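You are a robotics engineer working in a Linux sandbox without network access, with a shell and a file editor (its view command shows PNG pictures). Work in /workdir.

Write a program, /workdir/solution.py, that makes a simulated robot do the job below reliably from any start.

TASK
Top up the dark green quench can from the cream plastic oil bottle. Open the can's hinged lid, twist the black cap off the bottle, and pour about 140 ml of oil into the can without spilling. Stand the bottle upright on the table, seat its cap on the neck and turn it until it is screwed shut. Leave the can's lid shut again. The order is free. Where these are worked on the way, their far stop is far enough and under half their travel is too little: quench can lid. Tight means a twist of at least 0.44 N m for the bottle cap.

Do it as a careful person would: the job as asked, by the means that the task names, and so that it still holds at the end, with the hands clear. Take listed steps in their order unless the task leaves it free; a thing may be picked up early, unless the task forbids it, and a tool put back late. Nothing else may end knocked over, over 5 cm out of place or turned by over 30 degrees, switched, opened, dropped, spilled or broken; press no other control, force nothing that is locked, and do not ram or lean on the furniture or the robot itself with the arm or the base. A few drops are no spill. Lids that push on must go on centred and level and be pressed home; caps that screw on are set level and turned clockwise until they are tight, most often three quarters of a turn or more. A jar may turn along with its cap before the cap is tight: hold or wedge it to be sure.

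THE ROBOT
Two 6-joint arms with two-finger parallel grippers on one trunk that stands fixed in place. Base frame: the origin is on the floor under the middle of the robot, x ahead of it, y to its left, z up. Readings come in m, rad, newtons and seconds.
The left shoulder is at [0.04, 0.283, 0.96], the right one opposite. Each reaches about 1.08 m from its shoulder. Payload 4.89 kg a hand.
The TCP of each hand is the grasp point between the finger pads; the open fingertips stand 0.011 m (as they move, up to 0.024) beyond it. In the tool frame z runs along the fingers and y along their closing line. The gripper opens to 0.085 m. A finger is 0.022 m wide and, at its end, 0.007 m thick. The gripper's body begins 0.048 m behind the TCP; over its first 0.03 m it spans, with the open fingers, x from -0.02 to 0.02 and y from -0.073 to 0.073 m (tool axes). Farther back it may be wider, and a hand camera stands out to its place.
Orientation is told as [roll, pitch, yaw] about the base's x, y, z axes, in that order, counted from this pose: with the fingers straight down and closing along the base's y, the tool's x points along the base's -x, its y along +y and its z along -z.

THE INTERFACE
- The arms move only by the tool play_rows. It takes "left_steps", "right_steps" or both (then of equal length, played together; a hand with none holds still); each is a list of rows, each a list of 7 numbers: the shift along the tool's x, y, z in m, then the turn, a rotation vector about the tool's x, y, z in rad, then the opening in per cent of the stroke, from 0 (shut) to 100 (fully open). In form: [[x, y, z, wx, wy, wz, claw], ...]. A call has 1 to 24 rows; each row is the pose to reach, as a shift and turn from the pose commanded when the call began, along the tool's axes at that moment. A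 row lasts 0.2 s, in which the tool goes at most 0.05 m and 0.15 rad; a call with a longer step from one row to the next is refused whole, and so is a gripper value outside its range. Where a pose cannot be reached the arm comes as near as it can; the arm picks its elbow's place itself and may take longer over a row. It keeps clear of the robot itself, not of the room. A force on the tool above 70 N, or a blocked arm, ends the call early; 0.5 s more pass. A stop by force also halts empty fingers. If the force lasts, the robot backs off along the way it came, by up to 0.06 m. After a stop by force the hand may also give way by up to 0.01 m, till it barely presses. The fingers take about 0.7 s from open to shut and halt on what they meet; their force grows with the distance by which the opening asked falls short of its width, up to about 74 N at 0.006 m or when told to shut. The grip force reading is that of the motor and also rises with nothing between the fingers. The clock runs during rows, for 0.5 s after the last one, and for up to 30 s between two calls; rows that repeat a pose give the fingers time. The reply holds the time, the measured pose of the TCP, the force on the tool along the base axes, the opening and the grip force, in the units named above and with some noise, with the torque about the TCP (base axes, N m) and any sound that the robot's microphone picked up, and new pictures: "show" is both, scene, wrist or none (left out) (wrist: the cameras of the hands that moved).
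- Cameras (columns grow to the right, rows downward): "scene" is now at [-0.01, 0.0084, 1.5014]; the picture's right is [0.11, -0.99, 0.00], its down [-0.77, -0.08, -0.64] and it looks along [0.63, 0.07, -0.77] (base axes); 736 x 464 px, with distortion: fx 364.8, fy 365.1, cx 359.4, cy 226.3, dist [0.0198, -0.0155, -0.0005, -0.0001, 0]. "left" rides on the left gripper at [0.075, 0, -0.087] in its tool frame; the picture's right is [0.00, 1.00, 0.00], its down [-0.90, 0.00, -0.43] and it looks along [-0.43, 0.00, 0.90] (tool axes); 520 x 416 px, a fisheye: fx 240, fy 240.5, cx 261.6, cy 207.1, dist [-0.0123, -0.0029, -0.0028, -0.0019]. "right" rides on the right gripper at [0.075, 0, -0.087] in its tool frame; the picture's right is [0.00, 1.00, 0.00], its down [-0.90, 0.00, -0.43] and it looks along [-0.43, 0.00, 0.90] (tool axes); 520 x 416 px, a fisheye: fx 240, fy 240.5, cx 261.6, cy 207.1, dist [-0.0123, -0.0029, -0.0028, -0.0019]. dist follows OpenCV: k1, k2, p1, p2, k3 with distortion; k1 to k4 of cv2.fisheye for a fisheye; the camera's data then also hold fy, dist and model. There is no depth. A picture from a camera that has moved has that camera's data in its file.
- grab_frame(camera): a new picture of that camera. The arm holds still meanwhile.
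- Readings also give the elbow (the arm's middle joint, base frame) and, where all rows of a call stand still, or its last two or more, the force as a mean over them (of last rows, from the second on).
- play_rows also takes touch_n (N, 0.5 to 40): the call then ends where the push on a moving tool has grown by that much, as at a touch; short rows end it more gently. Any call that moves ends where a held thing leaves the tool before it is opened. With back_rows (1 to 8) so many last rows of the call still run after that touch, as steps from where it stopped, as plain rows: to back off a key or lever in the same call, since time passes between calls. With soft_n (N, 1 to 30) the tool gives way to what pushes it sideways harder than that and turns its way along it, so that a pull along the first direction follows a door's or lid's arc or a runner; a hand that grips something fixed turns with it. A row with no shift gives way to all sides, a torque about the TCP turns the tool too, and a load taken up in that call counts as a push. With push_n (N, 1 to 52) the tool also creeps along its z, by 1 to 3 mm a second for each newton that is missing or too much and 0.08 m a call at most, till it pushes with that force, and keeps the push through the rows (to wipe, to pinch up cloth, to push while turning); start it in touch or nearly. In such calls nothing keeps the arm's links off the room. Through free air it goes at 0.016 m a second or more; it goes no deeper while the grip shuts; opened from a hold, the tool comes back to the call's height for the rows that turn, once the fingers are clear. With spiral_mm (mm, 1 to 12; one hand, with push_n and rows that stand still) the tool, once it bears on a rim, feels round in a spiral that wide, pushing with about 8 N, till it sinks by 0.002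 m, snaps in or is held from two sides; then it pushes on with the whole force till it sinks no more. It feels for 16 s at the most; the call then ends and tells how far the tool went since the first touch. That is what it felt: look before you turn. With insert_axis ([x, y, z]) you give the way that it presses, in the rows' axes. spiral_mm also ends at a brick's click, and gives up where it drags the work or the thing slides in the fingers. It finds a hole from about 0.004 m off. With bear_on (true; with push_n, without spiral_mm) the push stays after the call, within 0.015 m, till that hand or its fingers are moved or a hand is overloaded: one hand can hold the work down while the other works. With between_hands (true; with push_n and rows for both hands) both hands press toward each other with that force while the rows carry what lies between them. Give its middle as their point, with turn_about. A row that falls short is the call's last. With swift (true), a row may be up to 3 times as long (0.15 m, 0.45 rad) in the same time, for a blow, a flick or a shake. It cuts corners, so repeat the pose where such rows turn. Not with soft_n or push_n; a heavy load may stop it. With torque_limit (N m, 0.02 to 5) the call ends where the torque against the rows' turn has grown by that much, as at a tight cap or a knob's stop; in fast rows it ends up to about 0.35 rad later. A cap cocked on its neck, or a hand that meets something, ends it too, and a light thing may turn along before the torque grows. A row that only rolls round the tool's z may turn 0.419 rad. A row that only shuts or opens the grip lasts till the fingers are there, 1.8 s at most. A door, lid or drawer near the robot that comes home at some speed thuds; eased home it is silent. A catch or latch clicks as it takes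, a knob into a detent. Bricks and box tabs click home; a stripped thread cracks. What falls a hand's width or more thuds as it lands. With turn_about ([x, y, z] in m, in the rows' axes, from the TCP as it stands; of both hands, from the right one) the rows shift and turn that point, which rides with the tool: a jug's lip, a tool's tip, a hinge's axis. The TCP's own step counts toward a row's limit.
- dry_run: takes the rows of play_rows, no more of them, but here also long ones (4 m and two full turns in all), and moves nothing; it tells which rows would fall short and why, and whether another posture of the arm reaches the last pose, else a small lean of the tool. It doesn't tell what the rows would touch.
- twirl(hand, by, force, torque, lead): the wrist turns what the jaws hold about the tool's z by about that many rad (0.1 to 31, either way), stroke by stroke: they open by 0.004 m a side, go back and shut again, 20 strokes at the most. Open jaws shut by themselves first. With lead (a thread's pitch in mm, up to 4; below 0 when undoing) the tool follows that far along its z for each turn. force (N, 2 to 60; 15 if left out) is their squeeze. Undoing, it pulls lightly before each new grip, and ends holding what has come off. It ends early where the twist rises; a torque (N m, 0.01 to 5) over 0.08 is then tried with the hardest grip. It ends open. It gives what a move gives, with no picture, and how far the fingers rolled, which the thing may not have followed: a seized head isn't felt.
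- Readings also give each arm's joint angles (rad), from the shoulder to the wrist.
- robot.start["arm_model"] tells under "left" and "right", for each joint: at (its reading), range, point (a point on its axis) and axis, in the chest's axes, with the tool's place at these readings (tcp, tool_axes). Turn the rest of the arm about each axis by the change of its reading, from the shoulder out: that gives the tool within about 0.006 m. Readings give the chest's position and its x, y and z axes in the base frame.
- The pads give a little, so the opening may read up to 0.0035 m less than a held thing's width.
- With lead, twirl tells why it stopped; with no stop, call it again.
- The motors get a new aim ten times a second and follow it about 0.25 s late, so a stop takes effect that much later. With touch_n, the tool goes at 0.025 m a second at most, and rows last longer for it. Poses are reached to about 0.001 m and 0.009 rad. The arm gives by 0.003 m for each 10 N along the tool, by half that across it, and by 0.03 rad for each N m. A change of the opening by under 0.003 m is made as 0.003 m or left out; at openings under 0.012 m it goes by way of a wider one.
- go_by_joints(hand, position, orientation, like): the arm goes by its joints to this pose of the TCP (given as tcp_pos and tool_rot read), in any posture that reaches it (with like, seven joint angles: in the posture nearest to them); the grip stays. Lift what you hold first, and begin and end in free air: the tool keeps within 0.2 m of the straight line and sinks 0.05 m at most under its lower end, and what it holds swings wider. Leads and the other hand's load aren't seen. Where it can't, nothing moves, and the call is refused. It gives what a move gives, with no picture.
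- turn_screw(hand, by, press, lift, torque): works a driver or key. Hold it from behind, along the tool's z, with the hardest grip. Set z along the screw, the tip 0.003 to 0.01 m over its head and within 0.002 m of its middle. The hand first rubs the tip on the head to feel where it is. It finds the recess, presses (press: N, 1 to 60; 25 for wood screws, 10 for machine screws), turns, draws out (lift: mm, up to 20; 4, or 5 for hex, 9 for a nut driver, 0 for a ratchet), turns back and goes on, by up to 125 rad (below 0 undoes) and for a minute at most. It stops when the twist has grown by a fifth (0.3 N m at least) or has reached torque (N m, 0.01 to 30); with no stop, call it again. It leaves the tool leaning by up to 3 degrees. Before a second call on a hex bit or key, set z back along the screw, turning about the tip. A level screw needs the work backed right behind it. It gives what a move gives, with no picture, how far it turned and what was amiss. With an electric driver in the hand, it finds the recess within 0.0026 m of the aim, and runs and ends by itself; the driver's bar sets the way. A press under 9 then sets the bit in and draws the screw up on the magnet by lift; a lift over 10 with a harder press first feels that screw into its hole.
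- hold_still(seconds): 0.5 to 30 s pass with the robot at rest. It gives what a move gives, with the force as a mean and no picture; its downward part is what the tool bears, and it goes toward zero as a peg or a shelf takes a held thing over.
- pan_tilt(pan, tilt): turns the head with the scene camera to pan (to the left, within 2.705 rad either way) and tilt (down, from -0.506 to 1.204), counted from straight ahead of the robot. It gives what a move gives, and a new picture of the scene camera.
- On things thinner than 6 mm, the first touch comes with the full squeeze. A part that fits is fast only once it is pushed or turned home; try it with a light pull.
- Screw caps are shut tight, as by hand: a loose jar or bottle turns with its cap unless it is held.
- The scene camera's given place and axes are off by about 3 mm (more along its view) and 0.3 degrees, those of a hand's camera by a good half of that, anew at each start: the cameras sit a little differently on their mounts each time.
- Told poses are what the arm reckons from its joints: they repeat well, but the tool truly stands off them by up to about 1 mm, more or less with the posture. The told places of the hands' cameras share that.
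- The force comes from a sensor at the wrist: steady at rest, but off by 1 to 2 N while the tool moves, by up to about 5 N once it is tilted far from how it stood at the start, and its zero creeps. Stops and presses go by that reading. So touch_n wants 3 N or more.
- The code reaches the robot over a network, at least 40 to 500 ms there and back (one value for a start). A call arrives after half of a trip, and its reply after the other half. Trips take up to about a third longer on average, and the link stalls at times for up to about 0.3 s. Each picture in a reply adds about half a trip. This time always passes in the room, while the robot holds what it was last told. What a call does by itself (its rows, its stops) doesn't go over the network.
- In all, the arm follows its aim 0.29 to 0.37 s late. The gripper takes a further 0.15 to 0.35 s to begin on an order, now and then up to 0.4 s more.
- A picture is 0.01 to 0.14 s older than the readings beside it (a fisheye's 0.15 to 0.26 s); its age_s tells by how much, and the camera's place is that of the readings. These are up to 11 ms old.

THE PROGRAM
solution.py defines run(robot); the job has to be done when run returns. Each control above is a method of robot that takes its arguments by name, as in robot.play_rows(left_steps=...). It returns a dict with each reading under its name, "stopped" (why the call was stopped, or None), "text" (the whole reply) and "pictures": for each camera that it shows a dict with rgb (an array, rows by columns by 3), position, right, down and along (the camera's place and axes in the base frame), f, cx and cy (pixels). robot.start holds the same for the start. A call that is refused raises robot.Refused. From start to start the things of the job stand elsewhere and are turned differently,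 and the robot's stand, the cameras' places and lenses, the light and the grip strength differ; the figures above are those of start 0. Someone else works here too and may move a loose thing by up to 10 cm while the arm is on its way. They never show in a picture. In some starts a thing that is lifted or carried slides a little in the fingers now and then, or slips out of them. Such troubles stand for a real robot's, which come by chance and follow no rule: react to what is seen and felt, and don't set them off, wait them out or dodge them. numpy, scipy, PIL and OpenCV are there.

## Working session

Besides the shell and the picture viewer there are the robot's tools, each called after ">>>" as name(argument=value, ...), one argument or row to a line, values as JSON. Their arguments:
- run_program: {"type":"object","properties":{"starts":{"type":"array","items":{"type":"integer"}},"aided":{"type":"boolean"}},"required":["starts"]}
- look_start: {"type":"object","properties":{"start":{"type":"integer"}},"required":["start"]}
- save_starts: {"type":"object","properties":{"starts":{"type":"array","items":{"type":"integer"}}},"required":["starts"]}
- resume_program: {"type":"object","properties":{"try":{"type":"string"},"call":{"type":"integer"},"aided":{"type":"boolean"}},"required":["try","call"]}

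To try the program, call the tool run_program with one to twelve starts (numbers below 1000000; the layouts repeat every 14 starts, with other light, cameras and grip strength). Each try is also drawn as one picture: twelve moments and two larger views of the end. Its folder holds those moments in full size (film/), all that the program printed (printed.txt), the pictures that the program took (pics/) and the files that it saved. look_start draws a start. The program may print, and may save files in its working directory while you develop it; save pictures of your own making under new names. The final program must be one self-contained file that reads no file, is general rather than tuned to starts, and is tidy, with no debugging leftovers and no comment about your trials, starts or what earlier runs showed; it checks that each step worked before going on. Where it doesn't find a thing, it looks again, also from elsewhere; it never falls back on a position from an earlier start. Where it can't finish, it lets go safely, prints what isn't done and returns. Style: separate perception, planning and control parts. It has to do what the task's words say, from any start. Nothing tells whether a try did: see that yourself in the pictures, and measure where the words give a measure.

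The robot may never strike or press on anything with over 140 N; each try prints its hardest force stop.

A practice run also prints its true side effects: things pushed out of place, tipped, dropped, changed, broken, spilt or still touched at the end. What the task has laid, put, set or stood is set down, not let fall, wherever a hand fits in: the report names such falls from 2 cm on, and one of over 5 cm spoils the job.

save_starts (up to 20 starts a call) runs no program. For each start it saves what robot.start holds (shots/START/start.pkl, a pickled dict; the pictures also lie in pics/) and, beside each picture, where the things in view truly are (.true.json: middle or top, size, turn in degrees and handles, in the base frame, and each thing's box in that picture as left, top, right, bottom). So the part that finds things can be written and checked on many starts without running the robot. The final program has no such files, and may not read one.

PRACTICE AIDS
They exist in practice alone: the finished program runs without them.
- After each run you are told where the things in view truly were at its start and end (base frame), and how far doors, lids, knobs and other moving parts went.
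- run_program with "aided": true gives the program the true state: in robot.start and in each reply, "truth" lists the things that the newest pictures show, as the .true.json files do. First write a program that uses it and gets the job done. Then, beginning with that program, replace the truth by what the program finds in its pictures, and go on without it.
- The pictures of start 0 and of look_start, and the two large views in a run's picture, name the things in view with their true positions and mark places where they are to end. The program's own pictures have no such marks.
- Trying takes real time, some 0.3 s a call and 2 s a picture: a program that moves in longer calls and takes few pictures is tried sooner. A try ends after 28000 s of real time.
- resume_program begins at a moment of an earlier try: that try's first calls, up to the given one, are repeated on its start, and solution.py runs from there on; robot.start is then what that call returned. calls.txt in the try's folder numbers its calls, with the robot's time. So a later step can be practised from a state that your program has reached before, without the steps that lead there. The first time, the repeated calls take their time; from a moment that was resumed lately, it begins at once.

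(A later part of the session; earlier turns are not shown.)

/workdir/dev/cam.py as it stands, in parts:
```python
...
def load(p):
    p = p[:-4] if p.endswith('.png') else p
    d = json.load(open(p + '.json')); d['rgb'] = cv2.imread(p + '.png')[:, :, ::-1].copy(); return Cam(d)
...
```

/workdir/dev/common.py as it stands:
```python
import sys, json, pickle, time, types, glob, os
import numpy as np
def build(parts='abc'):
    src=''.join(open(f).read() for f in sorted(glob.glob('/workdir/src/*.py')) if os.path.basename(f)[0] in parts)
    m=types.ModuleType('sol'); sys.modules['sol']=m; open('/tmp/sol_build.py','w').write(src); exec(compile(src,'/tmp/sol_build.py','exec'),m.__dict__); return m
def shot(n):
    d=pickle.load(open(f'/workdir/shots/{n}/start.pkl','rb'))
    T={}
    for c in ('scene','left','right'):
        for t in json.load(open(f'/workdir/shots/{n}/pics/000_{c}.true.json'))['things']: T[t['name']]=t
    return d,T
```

>>> run_program(
  starts=[9,12],
  aided=true,
)

```text
start 9: the program ran to its end; ended at 381 s after 177 calls; force stops 0; side effects: none; picture: runs/014_start9/film.png
truly, at the start (base frame, m): quench can lid middle [0.853, -0.069, 0.976], turned to -0.0 degrees (shut 0.0, open 105.0); quenching oil bottle middle [0.584, 0.104, 0.889], turned 169.0 degrees; oil quench can middle [0.852, -0.067, 0.88], turned 45.0 degrees; welding table top [0.772, -0.04, 0.79], turned -90.0 degrees; bottle cap middle [0.584, 0.104, 0.983], turned 169.0 degrees
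truly, at the end (base frame, m): quench can lid middle [0.797, -0.013, 1.032], turned to 105.0 degrees (shut 0.0, open 105.0); quenching oil bottle middle [0.584, 0.104, 0.889], turned 169.0 degrees; oil quench can middle [0.852, -0.068, 0.88], turned 45.0 degrees; welding table top [0.772, -0.04, 0.79], turned -90.0 degrees; bottle cap middle [0.584, 0.104, 0.983], turned 169.0 degrees; beeswax tin middle [1.005, 0.22, 0.801], turned -90.0 degrees
truly, parts that move: quench can lid turns from 0 (shut) to 105 (open) degrees: -0 at the start, -0 to 105 on the way, 105 at the end
can', 'centre': [0.852, -0.067, 0.88], 'size': [0.12, 0.12, 0.18], 'yaw': 45.0, 'tilt': 0, 'foot_top_z': [0.79, 0.97]}
released at 50 now -0.0
released at 50 now -0.0
knob width 0.0217 6.4 [2.09 1.54 0.45]
   58 [5.44 1.82 2.14] 0.0217
   [play_rows] ['time_s: 71.7', 'heard: thud']
lid now -0.0 {'name': 'oil quench can', 'centre': [0.852, -0.068, 0.88], 'size': [0.12, 0.12, 0.18], 'yaw': 45.0, 'tilt': 0, 'foot_top_z': [0.79, 0.97]}
released at 58 now -0.0
released at 58 now -0.0
knob width 0.0217 6.4 [ 1.28  1.64 -0.31]
   66 [4.21 2.23 2.6 ] 0.0217
   [play_rows] ['time_s: 112.9', 'heard: thud']
lid now -0.0 {'name': 'oil quench can', 'centre': [0.852, -0.068, 0.88], 'size': [0.12, 0.12, 0.18], 'yaw': 45.0, 'tilt': 0, 'foot_top_z': [0.79, 0.97]}
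released at 66 now -0.0
released at 66 now -0.0
knob width 0.0217 5.7 [2.05 1.22 0.15]
   74 [4.34 2.15 2.49] 0.0217
   [play_rows] ['time_s: 153.9', 'heard: thud']
lid now -0.0 {'name': 'oil quench can', 'centre': [0.852, -0.068, 0.88], 'size': [0.12, 0.12, 0.18], 'yaw': 45.0, 'tilt': 0, 'foot_top_z': [0.79, 0.97]}
released at 74 now -0.0
released at 74 now -0.0
knob width 0.0217 6.1 [0.13 0.06 0.03]
   82 [3.85 2.91 2.16] 0.0217
lid now 83.2 {'name': 'oil quench can', 'centre': [0.852, -0.068, 0.88], 'size': [0.12, 0.12, 0.18], 'yaw': 45.0, 'tilt': 0, 'foot_top_z': [0.79, 0.97]}
released at 82 now 83.2
released at 82 now 83.2
knob width 0.0217 5.8 [1.19 0.23 0.18]
   90 [-0.16 -3.15 -1.26] 0.0217
lid now 89.8 {'name': 'oil quench can', 'centre': [0.852, -0.068, 0.88], 'size': [0.12, 0.12, 0.18], 'yaw': 45.0, 'tilt': 0, 'foot_top_z': [0.79, 0.97]}
released at 90 now 89.8
released at 90 now 89.8
knob width 0.0217 5.9 [-0.19 -0.13 -0.05]
   96 [-0.23 -2.21  0.87] 0.0217
lid now 96.6 {'name': 'oil quench can', 'centre': [0.852, -0.068, 0.88], 'size': [0.12, 0.12, 0.18], 'yaw': 45.0, 'tilt': 0, 'foot_top_z': [0.79, 0.97]}
released at 96 now 96.6
released at 96 now 96.6
knob width 0.0217 5.9 [-0.07  0.02 -0.11]
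   99 [-1.49 -1.38  1.05] 0.0217
lid now 99.1 {'name': 'oil quench can', 'centre': [0.852, -0.068, 0.88], 'size': [0.12, 0.12, 0.18], 'yaw': 45.0, 'tilt': 0, 'foot_top_z': [0.79, 0.97]}
released at 99 now 99.1
released at 99 now 99.1
knob width 0.0217 5.8 [-0.42 -0.22 -0.29]
   101 [-0.9  -0.53 -0.3 ] 0.0217
lid now 105.0 {'name': 'oil quench can', 'centre': [0.852, -0.068, 0.88], 'size': [0.12, 0.12, 0.18], 'yaw': 45.0, 'tilt': 0, 'foot_top_z': [0.79, 0.97]}
released at 101 now 105.0
released at 101 now 105.0

start 12: the program ran to its end; ended at 384 s after 176 calls; force stops 0; side effects: none; picture: runs/014_start12/film.png
truly, at the start (base frame, m): quench can lid middle [0.748, -0.262, 0.976], turned to -0.0 degrees (shut 0.0, open 105.0); quenching oil bottle middle [0.625, 0.066, 0.889], turned 54.0 degrees; oil quench can middle [0.748, -0.26, 0.88], turned 4.0 degrees; welding table top [0.823, 0.01, 0.79], turned -90.0 degrees; bottle cap middle [0.625, 0.066, 0.983], turned 54.0 degrees
truly, at the end (base frame, m): quench can lid middle [0.741, -0.183, 1.032], turned to 105.0 degrees (shut 0.0, open 105.0); quenching oil bottle middle [0.625, 0.066, 0.889], turned 54.0 degrees; oil quench can middle [0.747, -0.26, 0.88], turned 5.0 degrees; welding table top [0.823, 0.01, 0.79], turned -90.0 degrees; bottle cap middle [0.625, 0.066, 0.983], turned 54.0 degrees
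truly, parts that move: quench can lid turns from 0 (shut) to 105 (open) degrees: -0 at the start, -0 to 105 on the way, 105 at the end
uench can', 'centre': [0.748, -0.26, 0.88], 'size': [0.12, 0.12, 0.18], 'yaw': 4.0, 'tilt': 0, 'foot_top_z': [0.79, 0.97]}
released at 50 now -0.0
released at 50 now -0.0
knob width 0.0216 5.9 [1.64 0.02 0.21]
   58 [ 2.44 -1.51  3.56] 0.0216
   [play_rows] ['time_s: 69.9', 'heard: thud']
lid now -0.0 {'name': 'oil quench can', 'centre': [0.748, -0.26, 0.88], 'size': [0.12, 0.12, 0.18], 'yaw': 4.0, 'tilt': 0, 'foot_top_z': [0.79, 0.97]}
released at 58 now -0.0
released at 58 now -0.0
knob width 0.0216 6.0 [ 0.91 -0.09  0.13]
   66 [ 0.81 -1.17  3.94] 0.0216
   [play_rows] ['time_s: 111.2', 'heard: thud']
lid now -0.0 {'name': 'oil quench can', 'centre': [0.748, -0.26, 0.88], 'size': [0.12, 0.12, 0.18], 'yaw': 4.0, 'tilt': 0, 'foot_top_z': [0.79, 0.97]}
released at 66 now -0.0
released at 66 now -0.0
knob width 0.0216 6.1 [-0.17  0.02  0.14]
   74 [ 0.08 -0.64  3.3 ] 0.0216
   [play_rows] ['time_s: 152.9', 'heard: thud']
lid now -0.0 {'name': 'oil quench can', 'centre': [0.748, -0.26, 0.88], 'size': [0.12, 0.12, 0.18], 'yaw': 4.0, 'tilt': 0, 'foot_top_z': [0.79, 0.97]}
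released at 74 now -0.0
released at 74 now -0.0
knob width 0.0216 5.7 [0.79 0.19 0.02]
   82 [0.85 0.17 2.77] 0.0216
lid now 84.1 {'name': 'oil quench can', 'centre': [0.748, -0.26, 0.88], 'size': [0.12, 0.12, 0.18], 'yaw': 4.0, 'tilt': 0, 'foot_top_z': [0.79, 0.97]}
released at 82 now 84.1
released at 82 now 84.1
knob width 0.0216 5.8 [ 0.07 -0.15 -1.04]
   90 [-1.55 -0.59  0.21] 0.0216
lid now 89.6 {'name': 'oil quench can', 'centre': [0.748, -0.26, 0.88], 'size': [0.12, 0.12, 0.18], 'yaw': 4.0, 'tilt': 0, 'foot_top_z': [0.79, 0.97]}
released at 90 now 89.6
released at 90 now 89.6
knob width 0.0216 5.8 [2.51 0.37 0.66]
   96 [-1.17  0.19  1.27] 0.0216
lid now 95.8 {'name': 'oil quench can', 'centre': [0.747, -0.26, 0.88], 'size': [0.12, 0.12, 0.18], 'yaw': 5.0, 'tilt': 0, 'foot_top_z': [0.79, 0.97]}
released at 96 now 95.8
released at 96 now 95.8
knob width 0.0216 6.1 [ 0.84  0.15 -0.01]
   99 [-0.7   0.31  0.94] 0.0216
lid now 98.5 {'name': 'oil quench can', 'centre': [0.747, -0.26, 0.88], 'size': [0.12, 0.12, 0.18], 'yaw': 5.0, 'tilt': 0, 'foot_top_z': [0.79, 0.97]}
released at 99 now 98.5
released at 99 now 98.5
knob width 0.0216 5.7 [-1.08 -0.02  0.2 ]
   101 [ 0.03 -0.33  0.51] 0.0216
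lid now 105.0 {'name': 'oil quench can', 'centre': [0.747, -0.26, 0.88], 'size': [0.12, 0.12, 0.18], 'yaw': 5.0, 'tilt': 0, 'foot_top_z': [0.79, 0.97]}
released at 101 now 105.0
released at 101 now 105.0
```

```bash
cd /workdir; grep -h "released\|lid now\|heard" runs/01[45]_start*/printed.txt | cut -c1-60
```

```text
   [play_rows] ['time_s: 28.0', 'heard: thud']
lid now -0.0 {'name': 'oil quench can', 'centre': [0.748, -0
released at 50 now -0.0
released at 50 now -0.0
   [play_rows] ['time_s: 69.9', 'heard: thud']
lid now -0.0 {'name': 'oil quench can', 'centre': [0.748, -0
released at 58 now -0.0
released at 58 now -0.0
   [play_rows] ['time_s: 111.2', 'heard: thud']
lid now -0.0 {'name': 'oil quench can', 'centre': [0.748, -0
released at 66 now -0.0
released at 66 now -0.0
   [play_rows] ['time_s: 152.9', 'heard: thud']
lid now -0.0 {'name': 'oil quench can', 'centre': [0.748, -0
released at 74 now -0.0
released at 74 now -0.0
lid now 84.1 {'name': 'oil quench can', 'centre': [0.748, -0
released at 82 now 84.1
released at 82 now 84.1
lid now 89.6 {'name': 'oil quench can', 'centre': [0.748, -0
released at 90 now 89.6
released at 90 now 89.6
lid now 95.8 {'name': 'oil quench can', 'centre': [0.747, -0
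released at 96 now 95.8
released at 96 now 95.8
lid now 98.5 {'name': 'oil quench can', 'centre': [0.747, -0
released at 99 now 98.5
released at 99 now 98.5
lid now 105.0 {'name': 'oil quench can', 'centre': [0.747, -
released at 101 now 105.0
released at 101 now 105.0
   [play_rows] ['time_s: 30.9', 'heard: thud']
lid now -0.0 {'name': 'oil quench can', 'centre': [0.852, -0
released at 50 now -0.0
released at 50 now -0.0
   [play_rows] ['time_s: 71.7', 'heard: thud']
lid now -0.0 {'name': 'oil quench can', 'centre': [0.852, -0
released at 58 now -0.0
released at 58 now -0.0
   [play_rows] ['time_s: 112.9', 'heard: thud']
lid now -0.0 {'name': 'oil quench can', 'centre': [0.852, -0
released at 66 now -0.0
released at 66 now -0.0
   [play_rows] ['time_s: 153.9', 'heard: thud']
lid now -0.0 {'name': 'oil quench can', 'centre': [0.852, -0
released at 74 now -0.0
released at 74 now -0.0
lid now 83.2 {'name': 'oil quench can', 'centre': [0.852, -0
released at 82 now 83.2
released at 82 now 83.2
lid now 89.8 {'name': 'oil quench can', 'centre': [0.852, -0
released at 90 now 89.8
released at 90 now 89.8
lid now 96.6 {'name': 'oil quench can', 'centre': [0.852, -0
released at 96 now 96.6
released at 96 now 96.6
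lid now 99.1 {'name': 'oil quench can', 'centre': [0.852, -0
released at 99 now 99.1
released at 99 now 99.1
lid now 105.0 {'name': 'oil quench can', 'centre': [0.852, -
released at 101 now 105.0
released at 101 now 105.0
```

```bash
cd /workdir; cat >> dev/common.py <<'E'
import cv2
def samples(labels, runs='*'):
    out=[]
    for f in sorted(glob.glob(f'/workdir/runs/{runs}/saved.pkl')):
        for i,s in enumerate(pickle.load(open(f,'rb'))):
            if s['label'] in labels: s['run']=f.split('/')[-2]; s['i']=i; out.append(s)
    return out
def tile(ims,cols,out='/tmp/m.png'):
    h=max(i.shape[0] for i in ims); w=max(i.shape[1] for i in ims)
    W=np.zeros((h*((len(ims)+cols-1)//cols),w*cols,3),np.uint8)
    for k,i in enumerate(ims): W[k//cols*h:k//cols*h+i.shape[0],k%cols*w:k%cols*w+i.shape[1]]=i
    cv2.imwrite(out,W[:,:,::-1])
def show(s,scale=1,g=0.7,box=None,pts=(),text=''):
    im=(255*(np.asarray(s['pic']['rgb'])/255.)**g).astype(np.uint8); o=np.zeros(2)
    if box is not None:
        x,y,r=map(int,box); im=cv2.copyMakeBorder(im,400,400,400,400,0)[y+400-r:y+400+r,x+400-r:x+400+r]; o=np.array([x-r,y-r])
    im=np.ascontiguousarray(cv2.resize(im,None,fx=scale,fy=scale,interpolation=cv2.INTER_CUBIC if scale>1 else cv2.INTER_AREA))
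    for P,col in pts:
        for p in np.reshape(P,(-1,2)):
            if np.isfinite(p).all() and np.abs(p).max()<3000: cv2.circle(im,tuple(np.round(((p-o+.5)*scale-.5)*16).astype(int)),12,col,-1,cv2.LINE_AA,4)
    cv2.putText(im,f"{s['run'][:3]}_{s['run'][9:]} {s['i']} {s['label']} {text}",(3,12),0,0.42,(255,255,0),1); return im
E
cd dev; python3 -c "
from common import *
tile([show(s,0.85) for s in samples(['lid_top'])][:12],4)
tile([show(s,0.7) for s in samples(['knob_standoff'],'01[12]*')][:20],5,'/tmp/m2.png')
"
```

```text
(no output)
```

View /tmp/m.png

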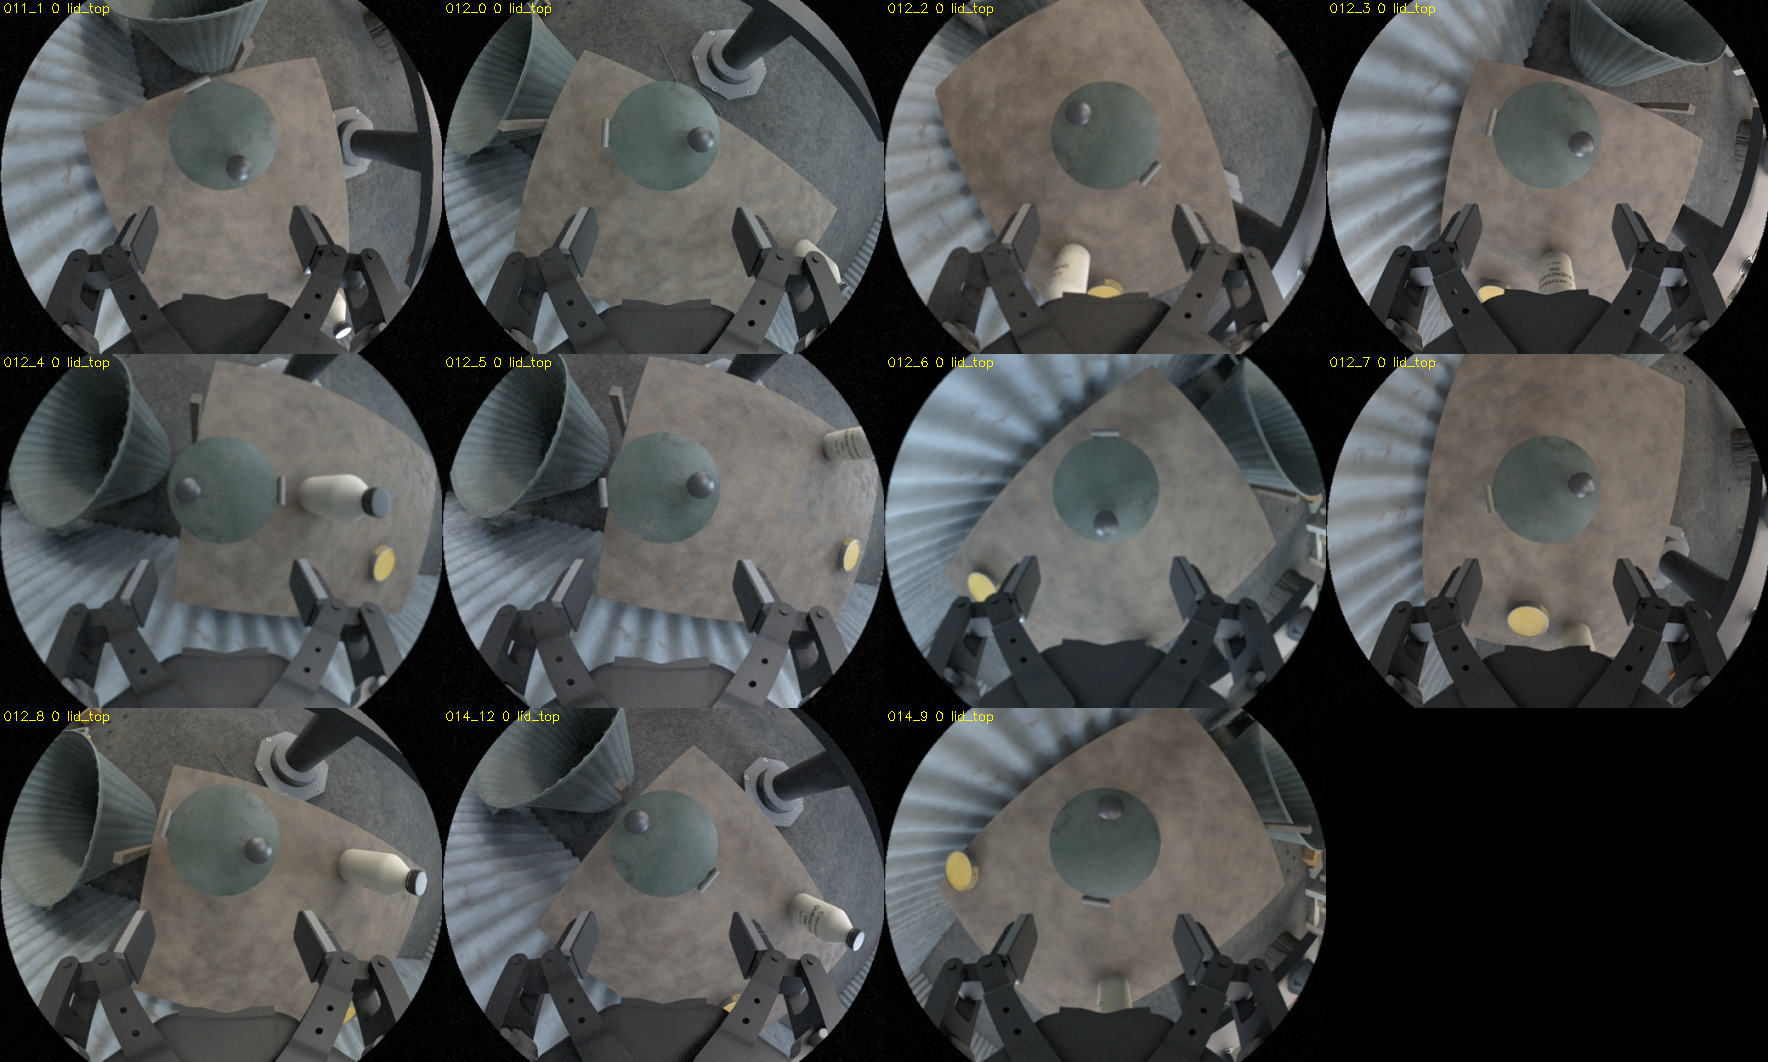

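View /tmp/m2.png

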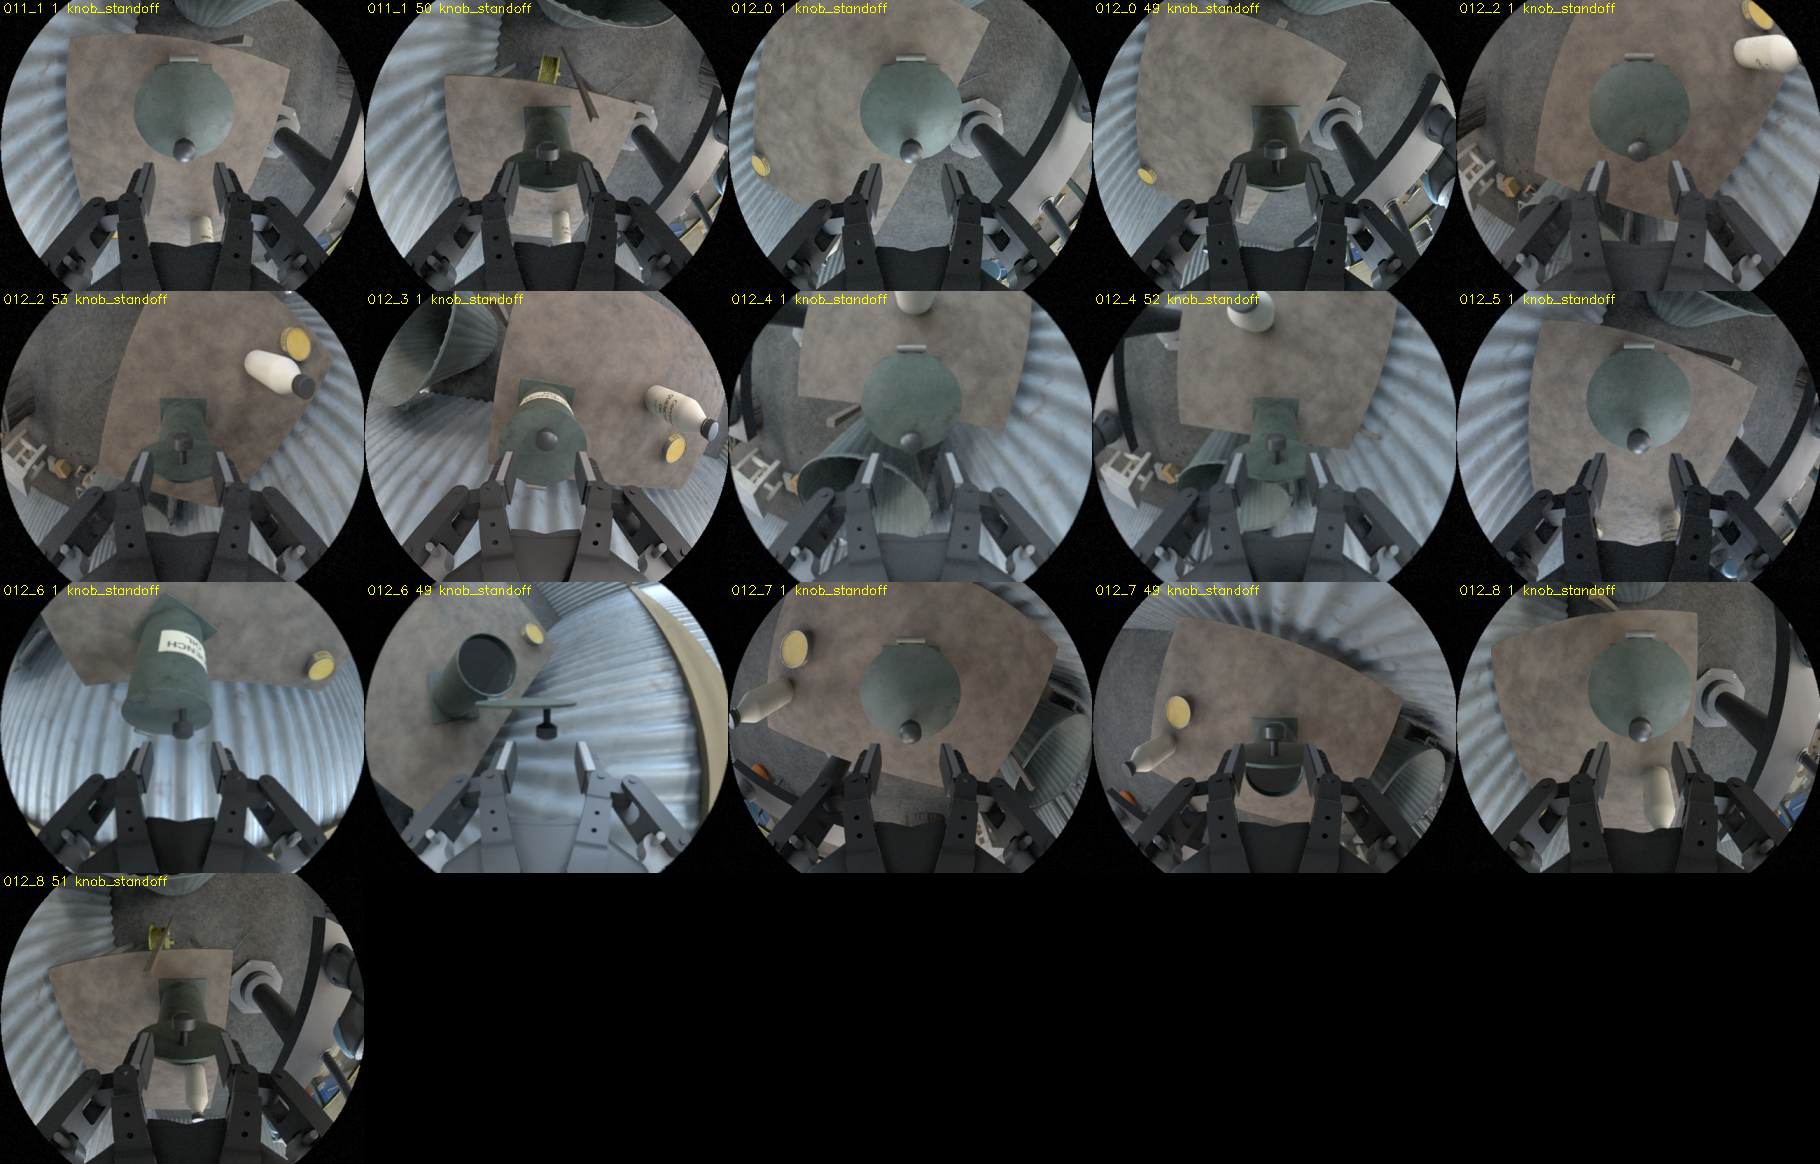

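```bash
cd /workdir && wc -l src/*.py dev/*.py && cat src/a_head.py src/b_see.py
```

```text
  186 src/a_head.py
  174 src/b_see.py
  363 src/c_plan.py
  155 src/d_control.py
   39 dev/cam.py
   32 dev/common.py
   28 dev/e1.py
   40 dev/e2.py
   30 dev/e3.py
   33 dev/e4.py
   45 dev/e5.py
  134 dev/lib0.py
   12 dev/mont.py
    5 dev/t_flip.py
   14 dev/t_kin.py
   16 dev/t_lid.py
   11 dev/t_lid2.py
   13 dev/t_lid3.py
   24 dev/t_plan.py
   16 dev/t_reach.py
   18 dev/t_reach2.py
   11 dev/t_scene.py
  127 dev/x1.py
   19 dev/x2.py
   59 dev/x3.py
 1604 total
"""Top up the quench can with about 140 ml of oil from the bottle, and shut both again.

Parts: geometry, perception (pictures -> places, oil level), planning (kinematics, clearance,
paths), control (checked arm moves) and the job itself.
"""
import warnings
from contextlib import suppress
from dataclasses import dataclass, replace

import cv2
import numpy as np
from scipy.ndimage import gaussian_filter1d, map_coordinates
from scipy.optimize import least_squares
from scipy.spatial.distance import cdist
from scipy.spatial.transform import Rotation

# ======================================================================================
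# The things of the job (m, rad, ml) and small geometry helpers
# ======================================================================================

TARGET_ML = 140.0

TABLE_Z = 0.79
TABLE_HALF = np.array([0.2675, 0.37])          # half depth (towards the wall), half width

CAN_RADIUS, CAN_BORE, RIM_Z = 0.0505, 0.049, TABLE_Z + 0.18
LID_RADIUS, LID_Z, LID_STOP = 0.0545, RIM_Z + 0.004, np.radians(105)
HINGE_OUT, HINGE_Z = 0.059, RIM_Z + 0.004      # hinge axis: from the can's axis, height
LID_OUT, KNOB_OUT, KNOB_Z, KNOB_RADIUS = 0.002, 0.030, RIM_Z + 0.030, 0.011

BOTTLE_RADIUS, BOTTLE_HEIGHT, MOUTH_RADIUS = 0.035, 0.198, 0.0145
BOTTLE_OUTLINE = np.array([[0.0, 0.033], [0.006, 0.035], [0.128, 0.035], [0.137, 0.0332],
                           [0.176, 0.0155], [0.198, MOUTH_RADIUS]])      # height, radius
RING_HEIGHT, RING_RADIUS = 0.1805, 0.0175      # the dark ring on the neck
CAP_RADIUS, CAP_HEIGHT, CAP_TOP = 0.018, 0.016, 0.201

UP = np.array([0.0, 0.0, 1.0])
TOOL_DOWN = np.diag([-1.0, 1.0, -1.0])
CAMERA_AT, CAMERA_TILT = np.array([0.075, 0.0, -0.087]), 0.445


class Trouble(Exception):
    """A step did not work."""


def unit(v):
    v = np.asarray(v, float)
    return v / np.linalg.norm(v, axis=-1, keepdims=True)


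def norm(v):
    return float(np.linalg.norm(v))


def wrap(angle):
    return (angle + np.pi) % (2 * np.pi) - np.pi


def heading(angle):
    """Level unit vector(s) at an angle from the base's x."""
    return np.stack([np.cos(angle), np.sin(angle), np.zeros_like(angle, float)], -1)


def bearing(v):
    return float(np.arctan2(v[1], v[0]))


def at_height(xy, z):
    return np.insert(np.asarray(xy, float)[..., :2], 2, z, -1)


def turn(vector):
    """Rotation matrix of a rotation vector."""
    return cv2.Rodrigues(np.asarray(vector, float))[0]


def turn_of(matrix):
    return Rotation.from_matrix(matrix).as_rotvec()


def spin(axis, angle):
    """Rotation matrices about x, y or z (0, 1 or 2)."""
    i, j = (axis + 1) % 3, (axis + 2) % 3
    matrix = np.zeros(np.shape(angle) + (3, 3))
    matrix[..., axis, axis] = 1.0
    matrix[..., i, i] = matrix[..., j, j] = np.cos(angle)
    matrix[..., j, i], matrix[..., i, j] = np.sin(angle), -np.sin(angle)
    return matrix


def frame(z, x_hint):
    """Axes (as columns) with this z, and x as near to the hint as can be."""
    z, x = np.broadcast_arrays(unit(z), np.asarray(x_hint, float))
    x = unit(x - z * np.sum(x * z, -1, keepdims=True))
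    return np.stack([x, np.cross(z, x), z], -1)


def pose_at(point, axes):
    """Poses as 4 x 4 matrices."""
    pose = np.zeros(np.broadcast_shapes(np.shape(point)[:-1], np.shape(axes)[:-2]) + (4, 4))
    pose[..., :3, :3], pose[..., :3, 3], pose[..., 3, 3] = axes, point, 1.0
    return pose


def place(pose, local):
    """A point given in the pose's axes, in the base frame."""
    return pose[..., :3, 3] + (pose[..., :3, :3] @ np.asarray(local, float)[..., None])[..., 0]


def shifted(pose, by):
    return pose_at(pose[..., :3, 3] + by, pose[..., :3, :3])


def backed(pose, distance):
    """The pose drawn back along the fingers."""
    return shifted(pose, -distance * pose[..., :3, 2])


def combinations(*choices):
    """One flat array for each list of choices, together holding every combination."""
    return [a.ravel() for a in np.meshgrid(*choices, indexing="ij")]


def from_rpy(rpy):
    return Rotation.from_euler("xyz", rpy).as_matrix() @ TOOL_DOWN


def to_rpy(matrix):
    with warnings.catch_warnings():
        warnings.simplefilter("ignore")
        return Rotation.from_matrix(matrix @ TOOL_DOWN).as_euler("xyz")


def bottle_radius(height):
    return np.interp(height, *BOTTLE_OUTLINE.T)


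class Table:
    def __init__(self, centre, to_wall):
        self.centre = np.asarray(centre, float)
        self.axes = np.array([heading(to_wall)[:2], heading(to_wall + np.pi / 2)[:2]])

    def local(self, points):
        return (np.asarray(points)[..., :2] - self.centre) @ self.axes.T

    def margin(self, points):
        """How far inside the table's edge these points lie."""
        return (TABLE_HALF - np.abs(self.local(points))).min(-1)

    def grid(self, step, margin):
        a, b = (np.arange(-h + margin, h - margin + 1e-9, step) for h in TABLE_HALF)
        return self.centre + np.stack(np.meshgrid(a, b), -1).reshape(-1, 2) @ self.axes


class Can:
    """The can's axis, the bearing of its hinge from that axis, and the lid's angle."""

    def __init__(self, xy, hinge=0.0, angle=0.0):
        self.xy, self.hinge, self.angle = np.asarray(xy, float), hinge, angle

    def opened(self, angle):
        return Can(self.xy, self.hinge, angle)

    @property
    def pivot(self):
        return at_height(self.xy, HINGE_Z) + HINGE_OUT * heading(self.hinge)

    @property
    def lid_axes(self):
        """Columns: from the knob towards the hinge, the hinge's axis, the lid's upper normal."""
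        shut = frame(UP, heading(self.hinge))
        return turn(shut[:, 1] * self.angle) @ shut

    def on_lid(self, out, z):
        """The point of the lid that is `out` from the can's axis at height z when it is shut."""
        return self.pivot + self.lid_axes @ np.array([-HINGE_OUT - out, 0.0, z - HINGE_Z])

    @property
    def knob(self):
        return self.on_lid(KNOB_OUT, KNOB_Z)

    @property
    def lid_centre(self):
        return self.on_lid(LID_OUT, LID_Z)


# ======================================================================================
# Perception
# ======================================================================================

class View:
    """A picture with its camera. Colours are logarithms, so a cast or gain is only an offset."""

    def __init__(self, picture):
        self.rgb = np.asarray(picture["rgb"])
        self.eye = np.asarray(picture["position"], float)
        u, _, v = np.linalg.svd(np.column_stack([picture[k] for k in ("right", "down", "along")]))
        self.axes = u @ v
        self.focal = np.array([picture["f"], picture.get("fy", picture["f"])], float)
        self.middle = np.array([picture["cx"], picture["cy"]], float)
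        self.dist = np.append(np.asarray(picture.get("dist", []), float), np.zeros(5))
        self.fisheye = picture.get("model") == "fisheye"
        self.log = np.log(cv2.GaussianBlur(self.rgb.astype(np.float32), (0, 0), 0.7) + 10.0)

    def pixels(self, points):
        """Where points show, and whether they are inside the picture."""
        c = (np.asarray(points, float) - self.eye) @ self.axes
        k, radial = self.dist, np.hypot(c[..., 0], c[..., 1]) + 1e-12
        off_axis = np.arctan2(radial, c[..., 2])
        if self.fisheye:
            t2 = off_axis ** 2
            bent = off_axis * (1 + t2 * (k[0] + t2 * (k[1] + t2 * (k[2] + t2 * k[3]))))
            flat = c[..., :2] * (bent / radial)[..., None]
        else:
            x, y = (c[..., i] / np.maximum(c[..., 2], 1e-6) for i in (0, 1))
            r2 = x * x + y * y
            gain = 1 + r2 * (k[0] + r2 * (k[1] + r2 * k[4]))
            flat = np.stack([x * gain + 2 * k[2] * x * y + k[3] * (r2 + 2 * x * x),
                             y * gain + 2 * k[3] * x * y + k[2] * (r2 + 2 * y * y)], -1)
        uv = flat * self.focal + self.middle
        size = np.array(self.rgb.shape[1::-1])
        return uv, (off_axis < 1.05) & np.all((uv > 1) & (uv < size - 2), -1)

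    def colours(self, points):
        """Log colours at points in space; NaN outside the picture."""
        uv, inside = self.pixels(points)
        where = [uv[..., 1].ravel(), uv[..., 0].ravel()]
        found = np.stack([map_coordinates(self.log[..., i], where, order=1, mode="nearest")
                          for i in range(3)], -1).reshape(*inside.shape, 3)
        return np.where(inside[..., None], found, np.nan)

    def across(self, points, axis=UP):
        """Unit vectors at the points, square to both the line of sight and the axis."""
        return unit(np.cross(np.asarray(points) - self.eye, axis))


def brightness(c):
    return c.mean(-1)


def redness(c):
    return c[..., 0] - c[..., 2]


def greenness(c):
    return c[..., 1] - c[..., 0]


def share(values, scale):
    """Mean over the last axis of values/scale, each counted within -1..1 and unseen ones as 0."""
    return np.nan_to_num(np.clip(values / scale, -1, 1)).mean(-1)


def best_place(score, places, step):
    """The best of these places, sharpened on a finer grid, and its score."""
    best = places[np.argmax(score(places))]
    ticks = np.linspace(-step, step, 9)
    near = best + np.stack(np.meshgrid(ticks, ticks), -1).reshape(-1, 2)
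    values = score(near)
    return near[np.argmax(values)], float(values.max())


def find_table(views):
    """The brown rectangle whose edge stands out best from the wall and floor round it."""
    ticks = np.linspace(-0.92, 0.92, 12)
    outward = np.repeat([[1.0, 0.0], [-1.0, 0.0], [0.0, 1.0], [0.0, -1.0]], len(ticks), 0)
    edge = (outward + np.tile(ticks, 4)[:, None] * outward[:, ::-1]) * TABLE_HALF

    def score(centres, angle, gap):
        axes = Table((0, 0), angle).axes
        total = 0.0
        for view in views:
            inner, outer = (view.colours(np.insert(centres[:, None] + (edge + s * gap * outward) @ axes,
                                                   2, TABLE_Z, -1)) for s in (-1, 1))
            total = total + share(redness(inner - outer) - greenness(inner - outer), 0.15)
        return total / len(views)

    def search(xs, ys, angles, gap):
        centres = np.stack(np.meshgrid(xs, ys), -1).reshape(-1, 2)
        values = np.array([score(centres, angle, gap) for angle in angles])
        i, j = np.unravel_index(np.argmax(values), values.shape)
        return centres[j], angles[i], values[i, j]

    centre, angle, value = search(np.arange(0.55, 1.05, 0.025), np.arange(-0.45, 0.46, 0.025),
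                                  np.radians(np.arange(-75, 76, 7.5)), 0.03)
    for reach, sweep, gap in ((0.03, 0.1, 0.014), (0.008, 0.025, 0.007)):
        ticks9 = np.linspace(-1, 1, 9)
        centre, angle, value = search(centre[0] + reach * ticks9, centre[1] + reach * ticks9,
                                      angle + sweep * ticks9, gap)
    return (Table(centre, angle), value) if value > 0.3 else (None, value)


def table_colour(view, table):
    return np.nanmedian(view.colours(np.insert(table.grid(0.03, 0.02), 2, TABLE_Z, -1)), 0)


def upright_samples(view, places, heights, offsets):
    """Colours on the cross-sections of things that stand at the places: [place, sample, rgb]."""
    feet = np.insert(places, 2, TABLE_Z, -1)
    side = view.across(feet)
    return view.colours(feet[:, None] + np.outer(heights, UP) + side[:, None] * np.asarray(offsets)[:, None])


def spot_bottle(view, table):
    """Rough place of the capped bottle: a bright outline with a dark top."""
    ground = brightness(table_colour(view, table))
    heights = np.tile(np.linspace(0.01, 0.16, 8), 2)
    sides = np.repeat([-1.0, 1.0], 8)

    def score(places):
        def level(h, offsets):
            return brightness(upright_samples(view, places, h, offsets))
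        inner = level(heights, sides * (bottle_radius(heights) - 0.006))
        outer = level(heights, sides * (bottle_radius(heights) + 0.006))
        neck = level(np.full(3, 0.158), np.array([-0.008, 0, 0.008]))
        cap = level(np.full(3, 0.199), np.array([-0.008, 0, 0.008]))
        return (share(inner - ground, 1.0) + share(inner - outer, 1.0) + 0.5 * share(neck - cap, 1.2)) / 2.5

    place, value = best_place(score, table.grid(0.008, 0.0), 0.008)
    return (place, value) if value > 0.5 else (None, value)


def spot_can(view, table):
    """Rough place of the can: a green outline, darker than the table."""
    ground = table_colour(view, table)
    heights = np.tile(np.linspace(0.03, 0.18, 7), 2)
    sides = np.repeat([-1.0, 1.0], 7)

    def green(c):
        return greenness(c) + 0.5 * (c[..., 1] - c[..., 2]) - 0.15 * brightness(c)

    def score(places):
        inner, outer = (upright_samples(view, places, heights, sides * (CAN_RADIUS + d)) for d in (-0.01, 0.012))
        feet = np.insert(places, 2, TABLE_Z, -1)[:, None]
        away = heading(np.arctan2(*(feet - view.eye)[..., 1::-1].transpose(2, 0, 1)) + np.linspace(-1, 1, 7))
        top, past = (view.colours(feet + (LID_Z - TABLE_Z) * UP + (LID_RADIUS + d) * away) for d in (-0.012, 0.014))
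        foot, before = (view.colours(feet - r * away) for r in (0.048, 0.09))
        ends = share(green(top - past), 0.2) + share(green(foot - before), 0.3)
        return (share(green(inner - ground), 0.3) + share(green(inner - outer), 0.25) + 0.5 * ends) / 3

    place, value = best_place(score, table.grid(0.008, 0.02), 0.008)
    return (place, value) if value > 0.45 else (None, value)


def spot_tins(view, table):
    """Places of low, strongly yellow things on the table."""
    places = table.grid(0.005, 0.015)
    c = view.colours(np.insert(places, 2, TABLE_Z + 0.022, -1)) - table_colour(view, table)
    hits = places[np.nan_to_num(c[:, :2].mean(-1) - c[:, 2]) > 0.33]
    found = []
    while len(hits) >= 12:
        crowd = np.linalg.norm(hits[:, None] - hits, axis=-1) < 0.05
        group = crowd[np.argmax(crowd.sum(1))]
        if group.sum() < 12:
            break
        found.append(hits[group].mean(0))
        hits = hits[~group]
    return found
```

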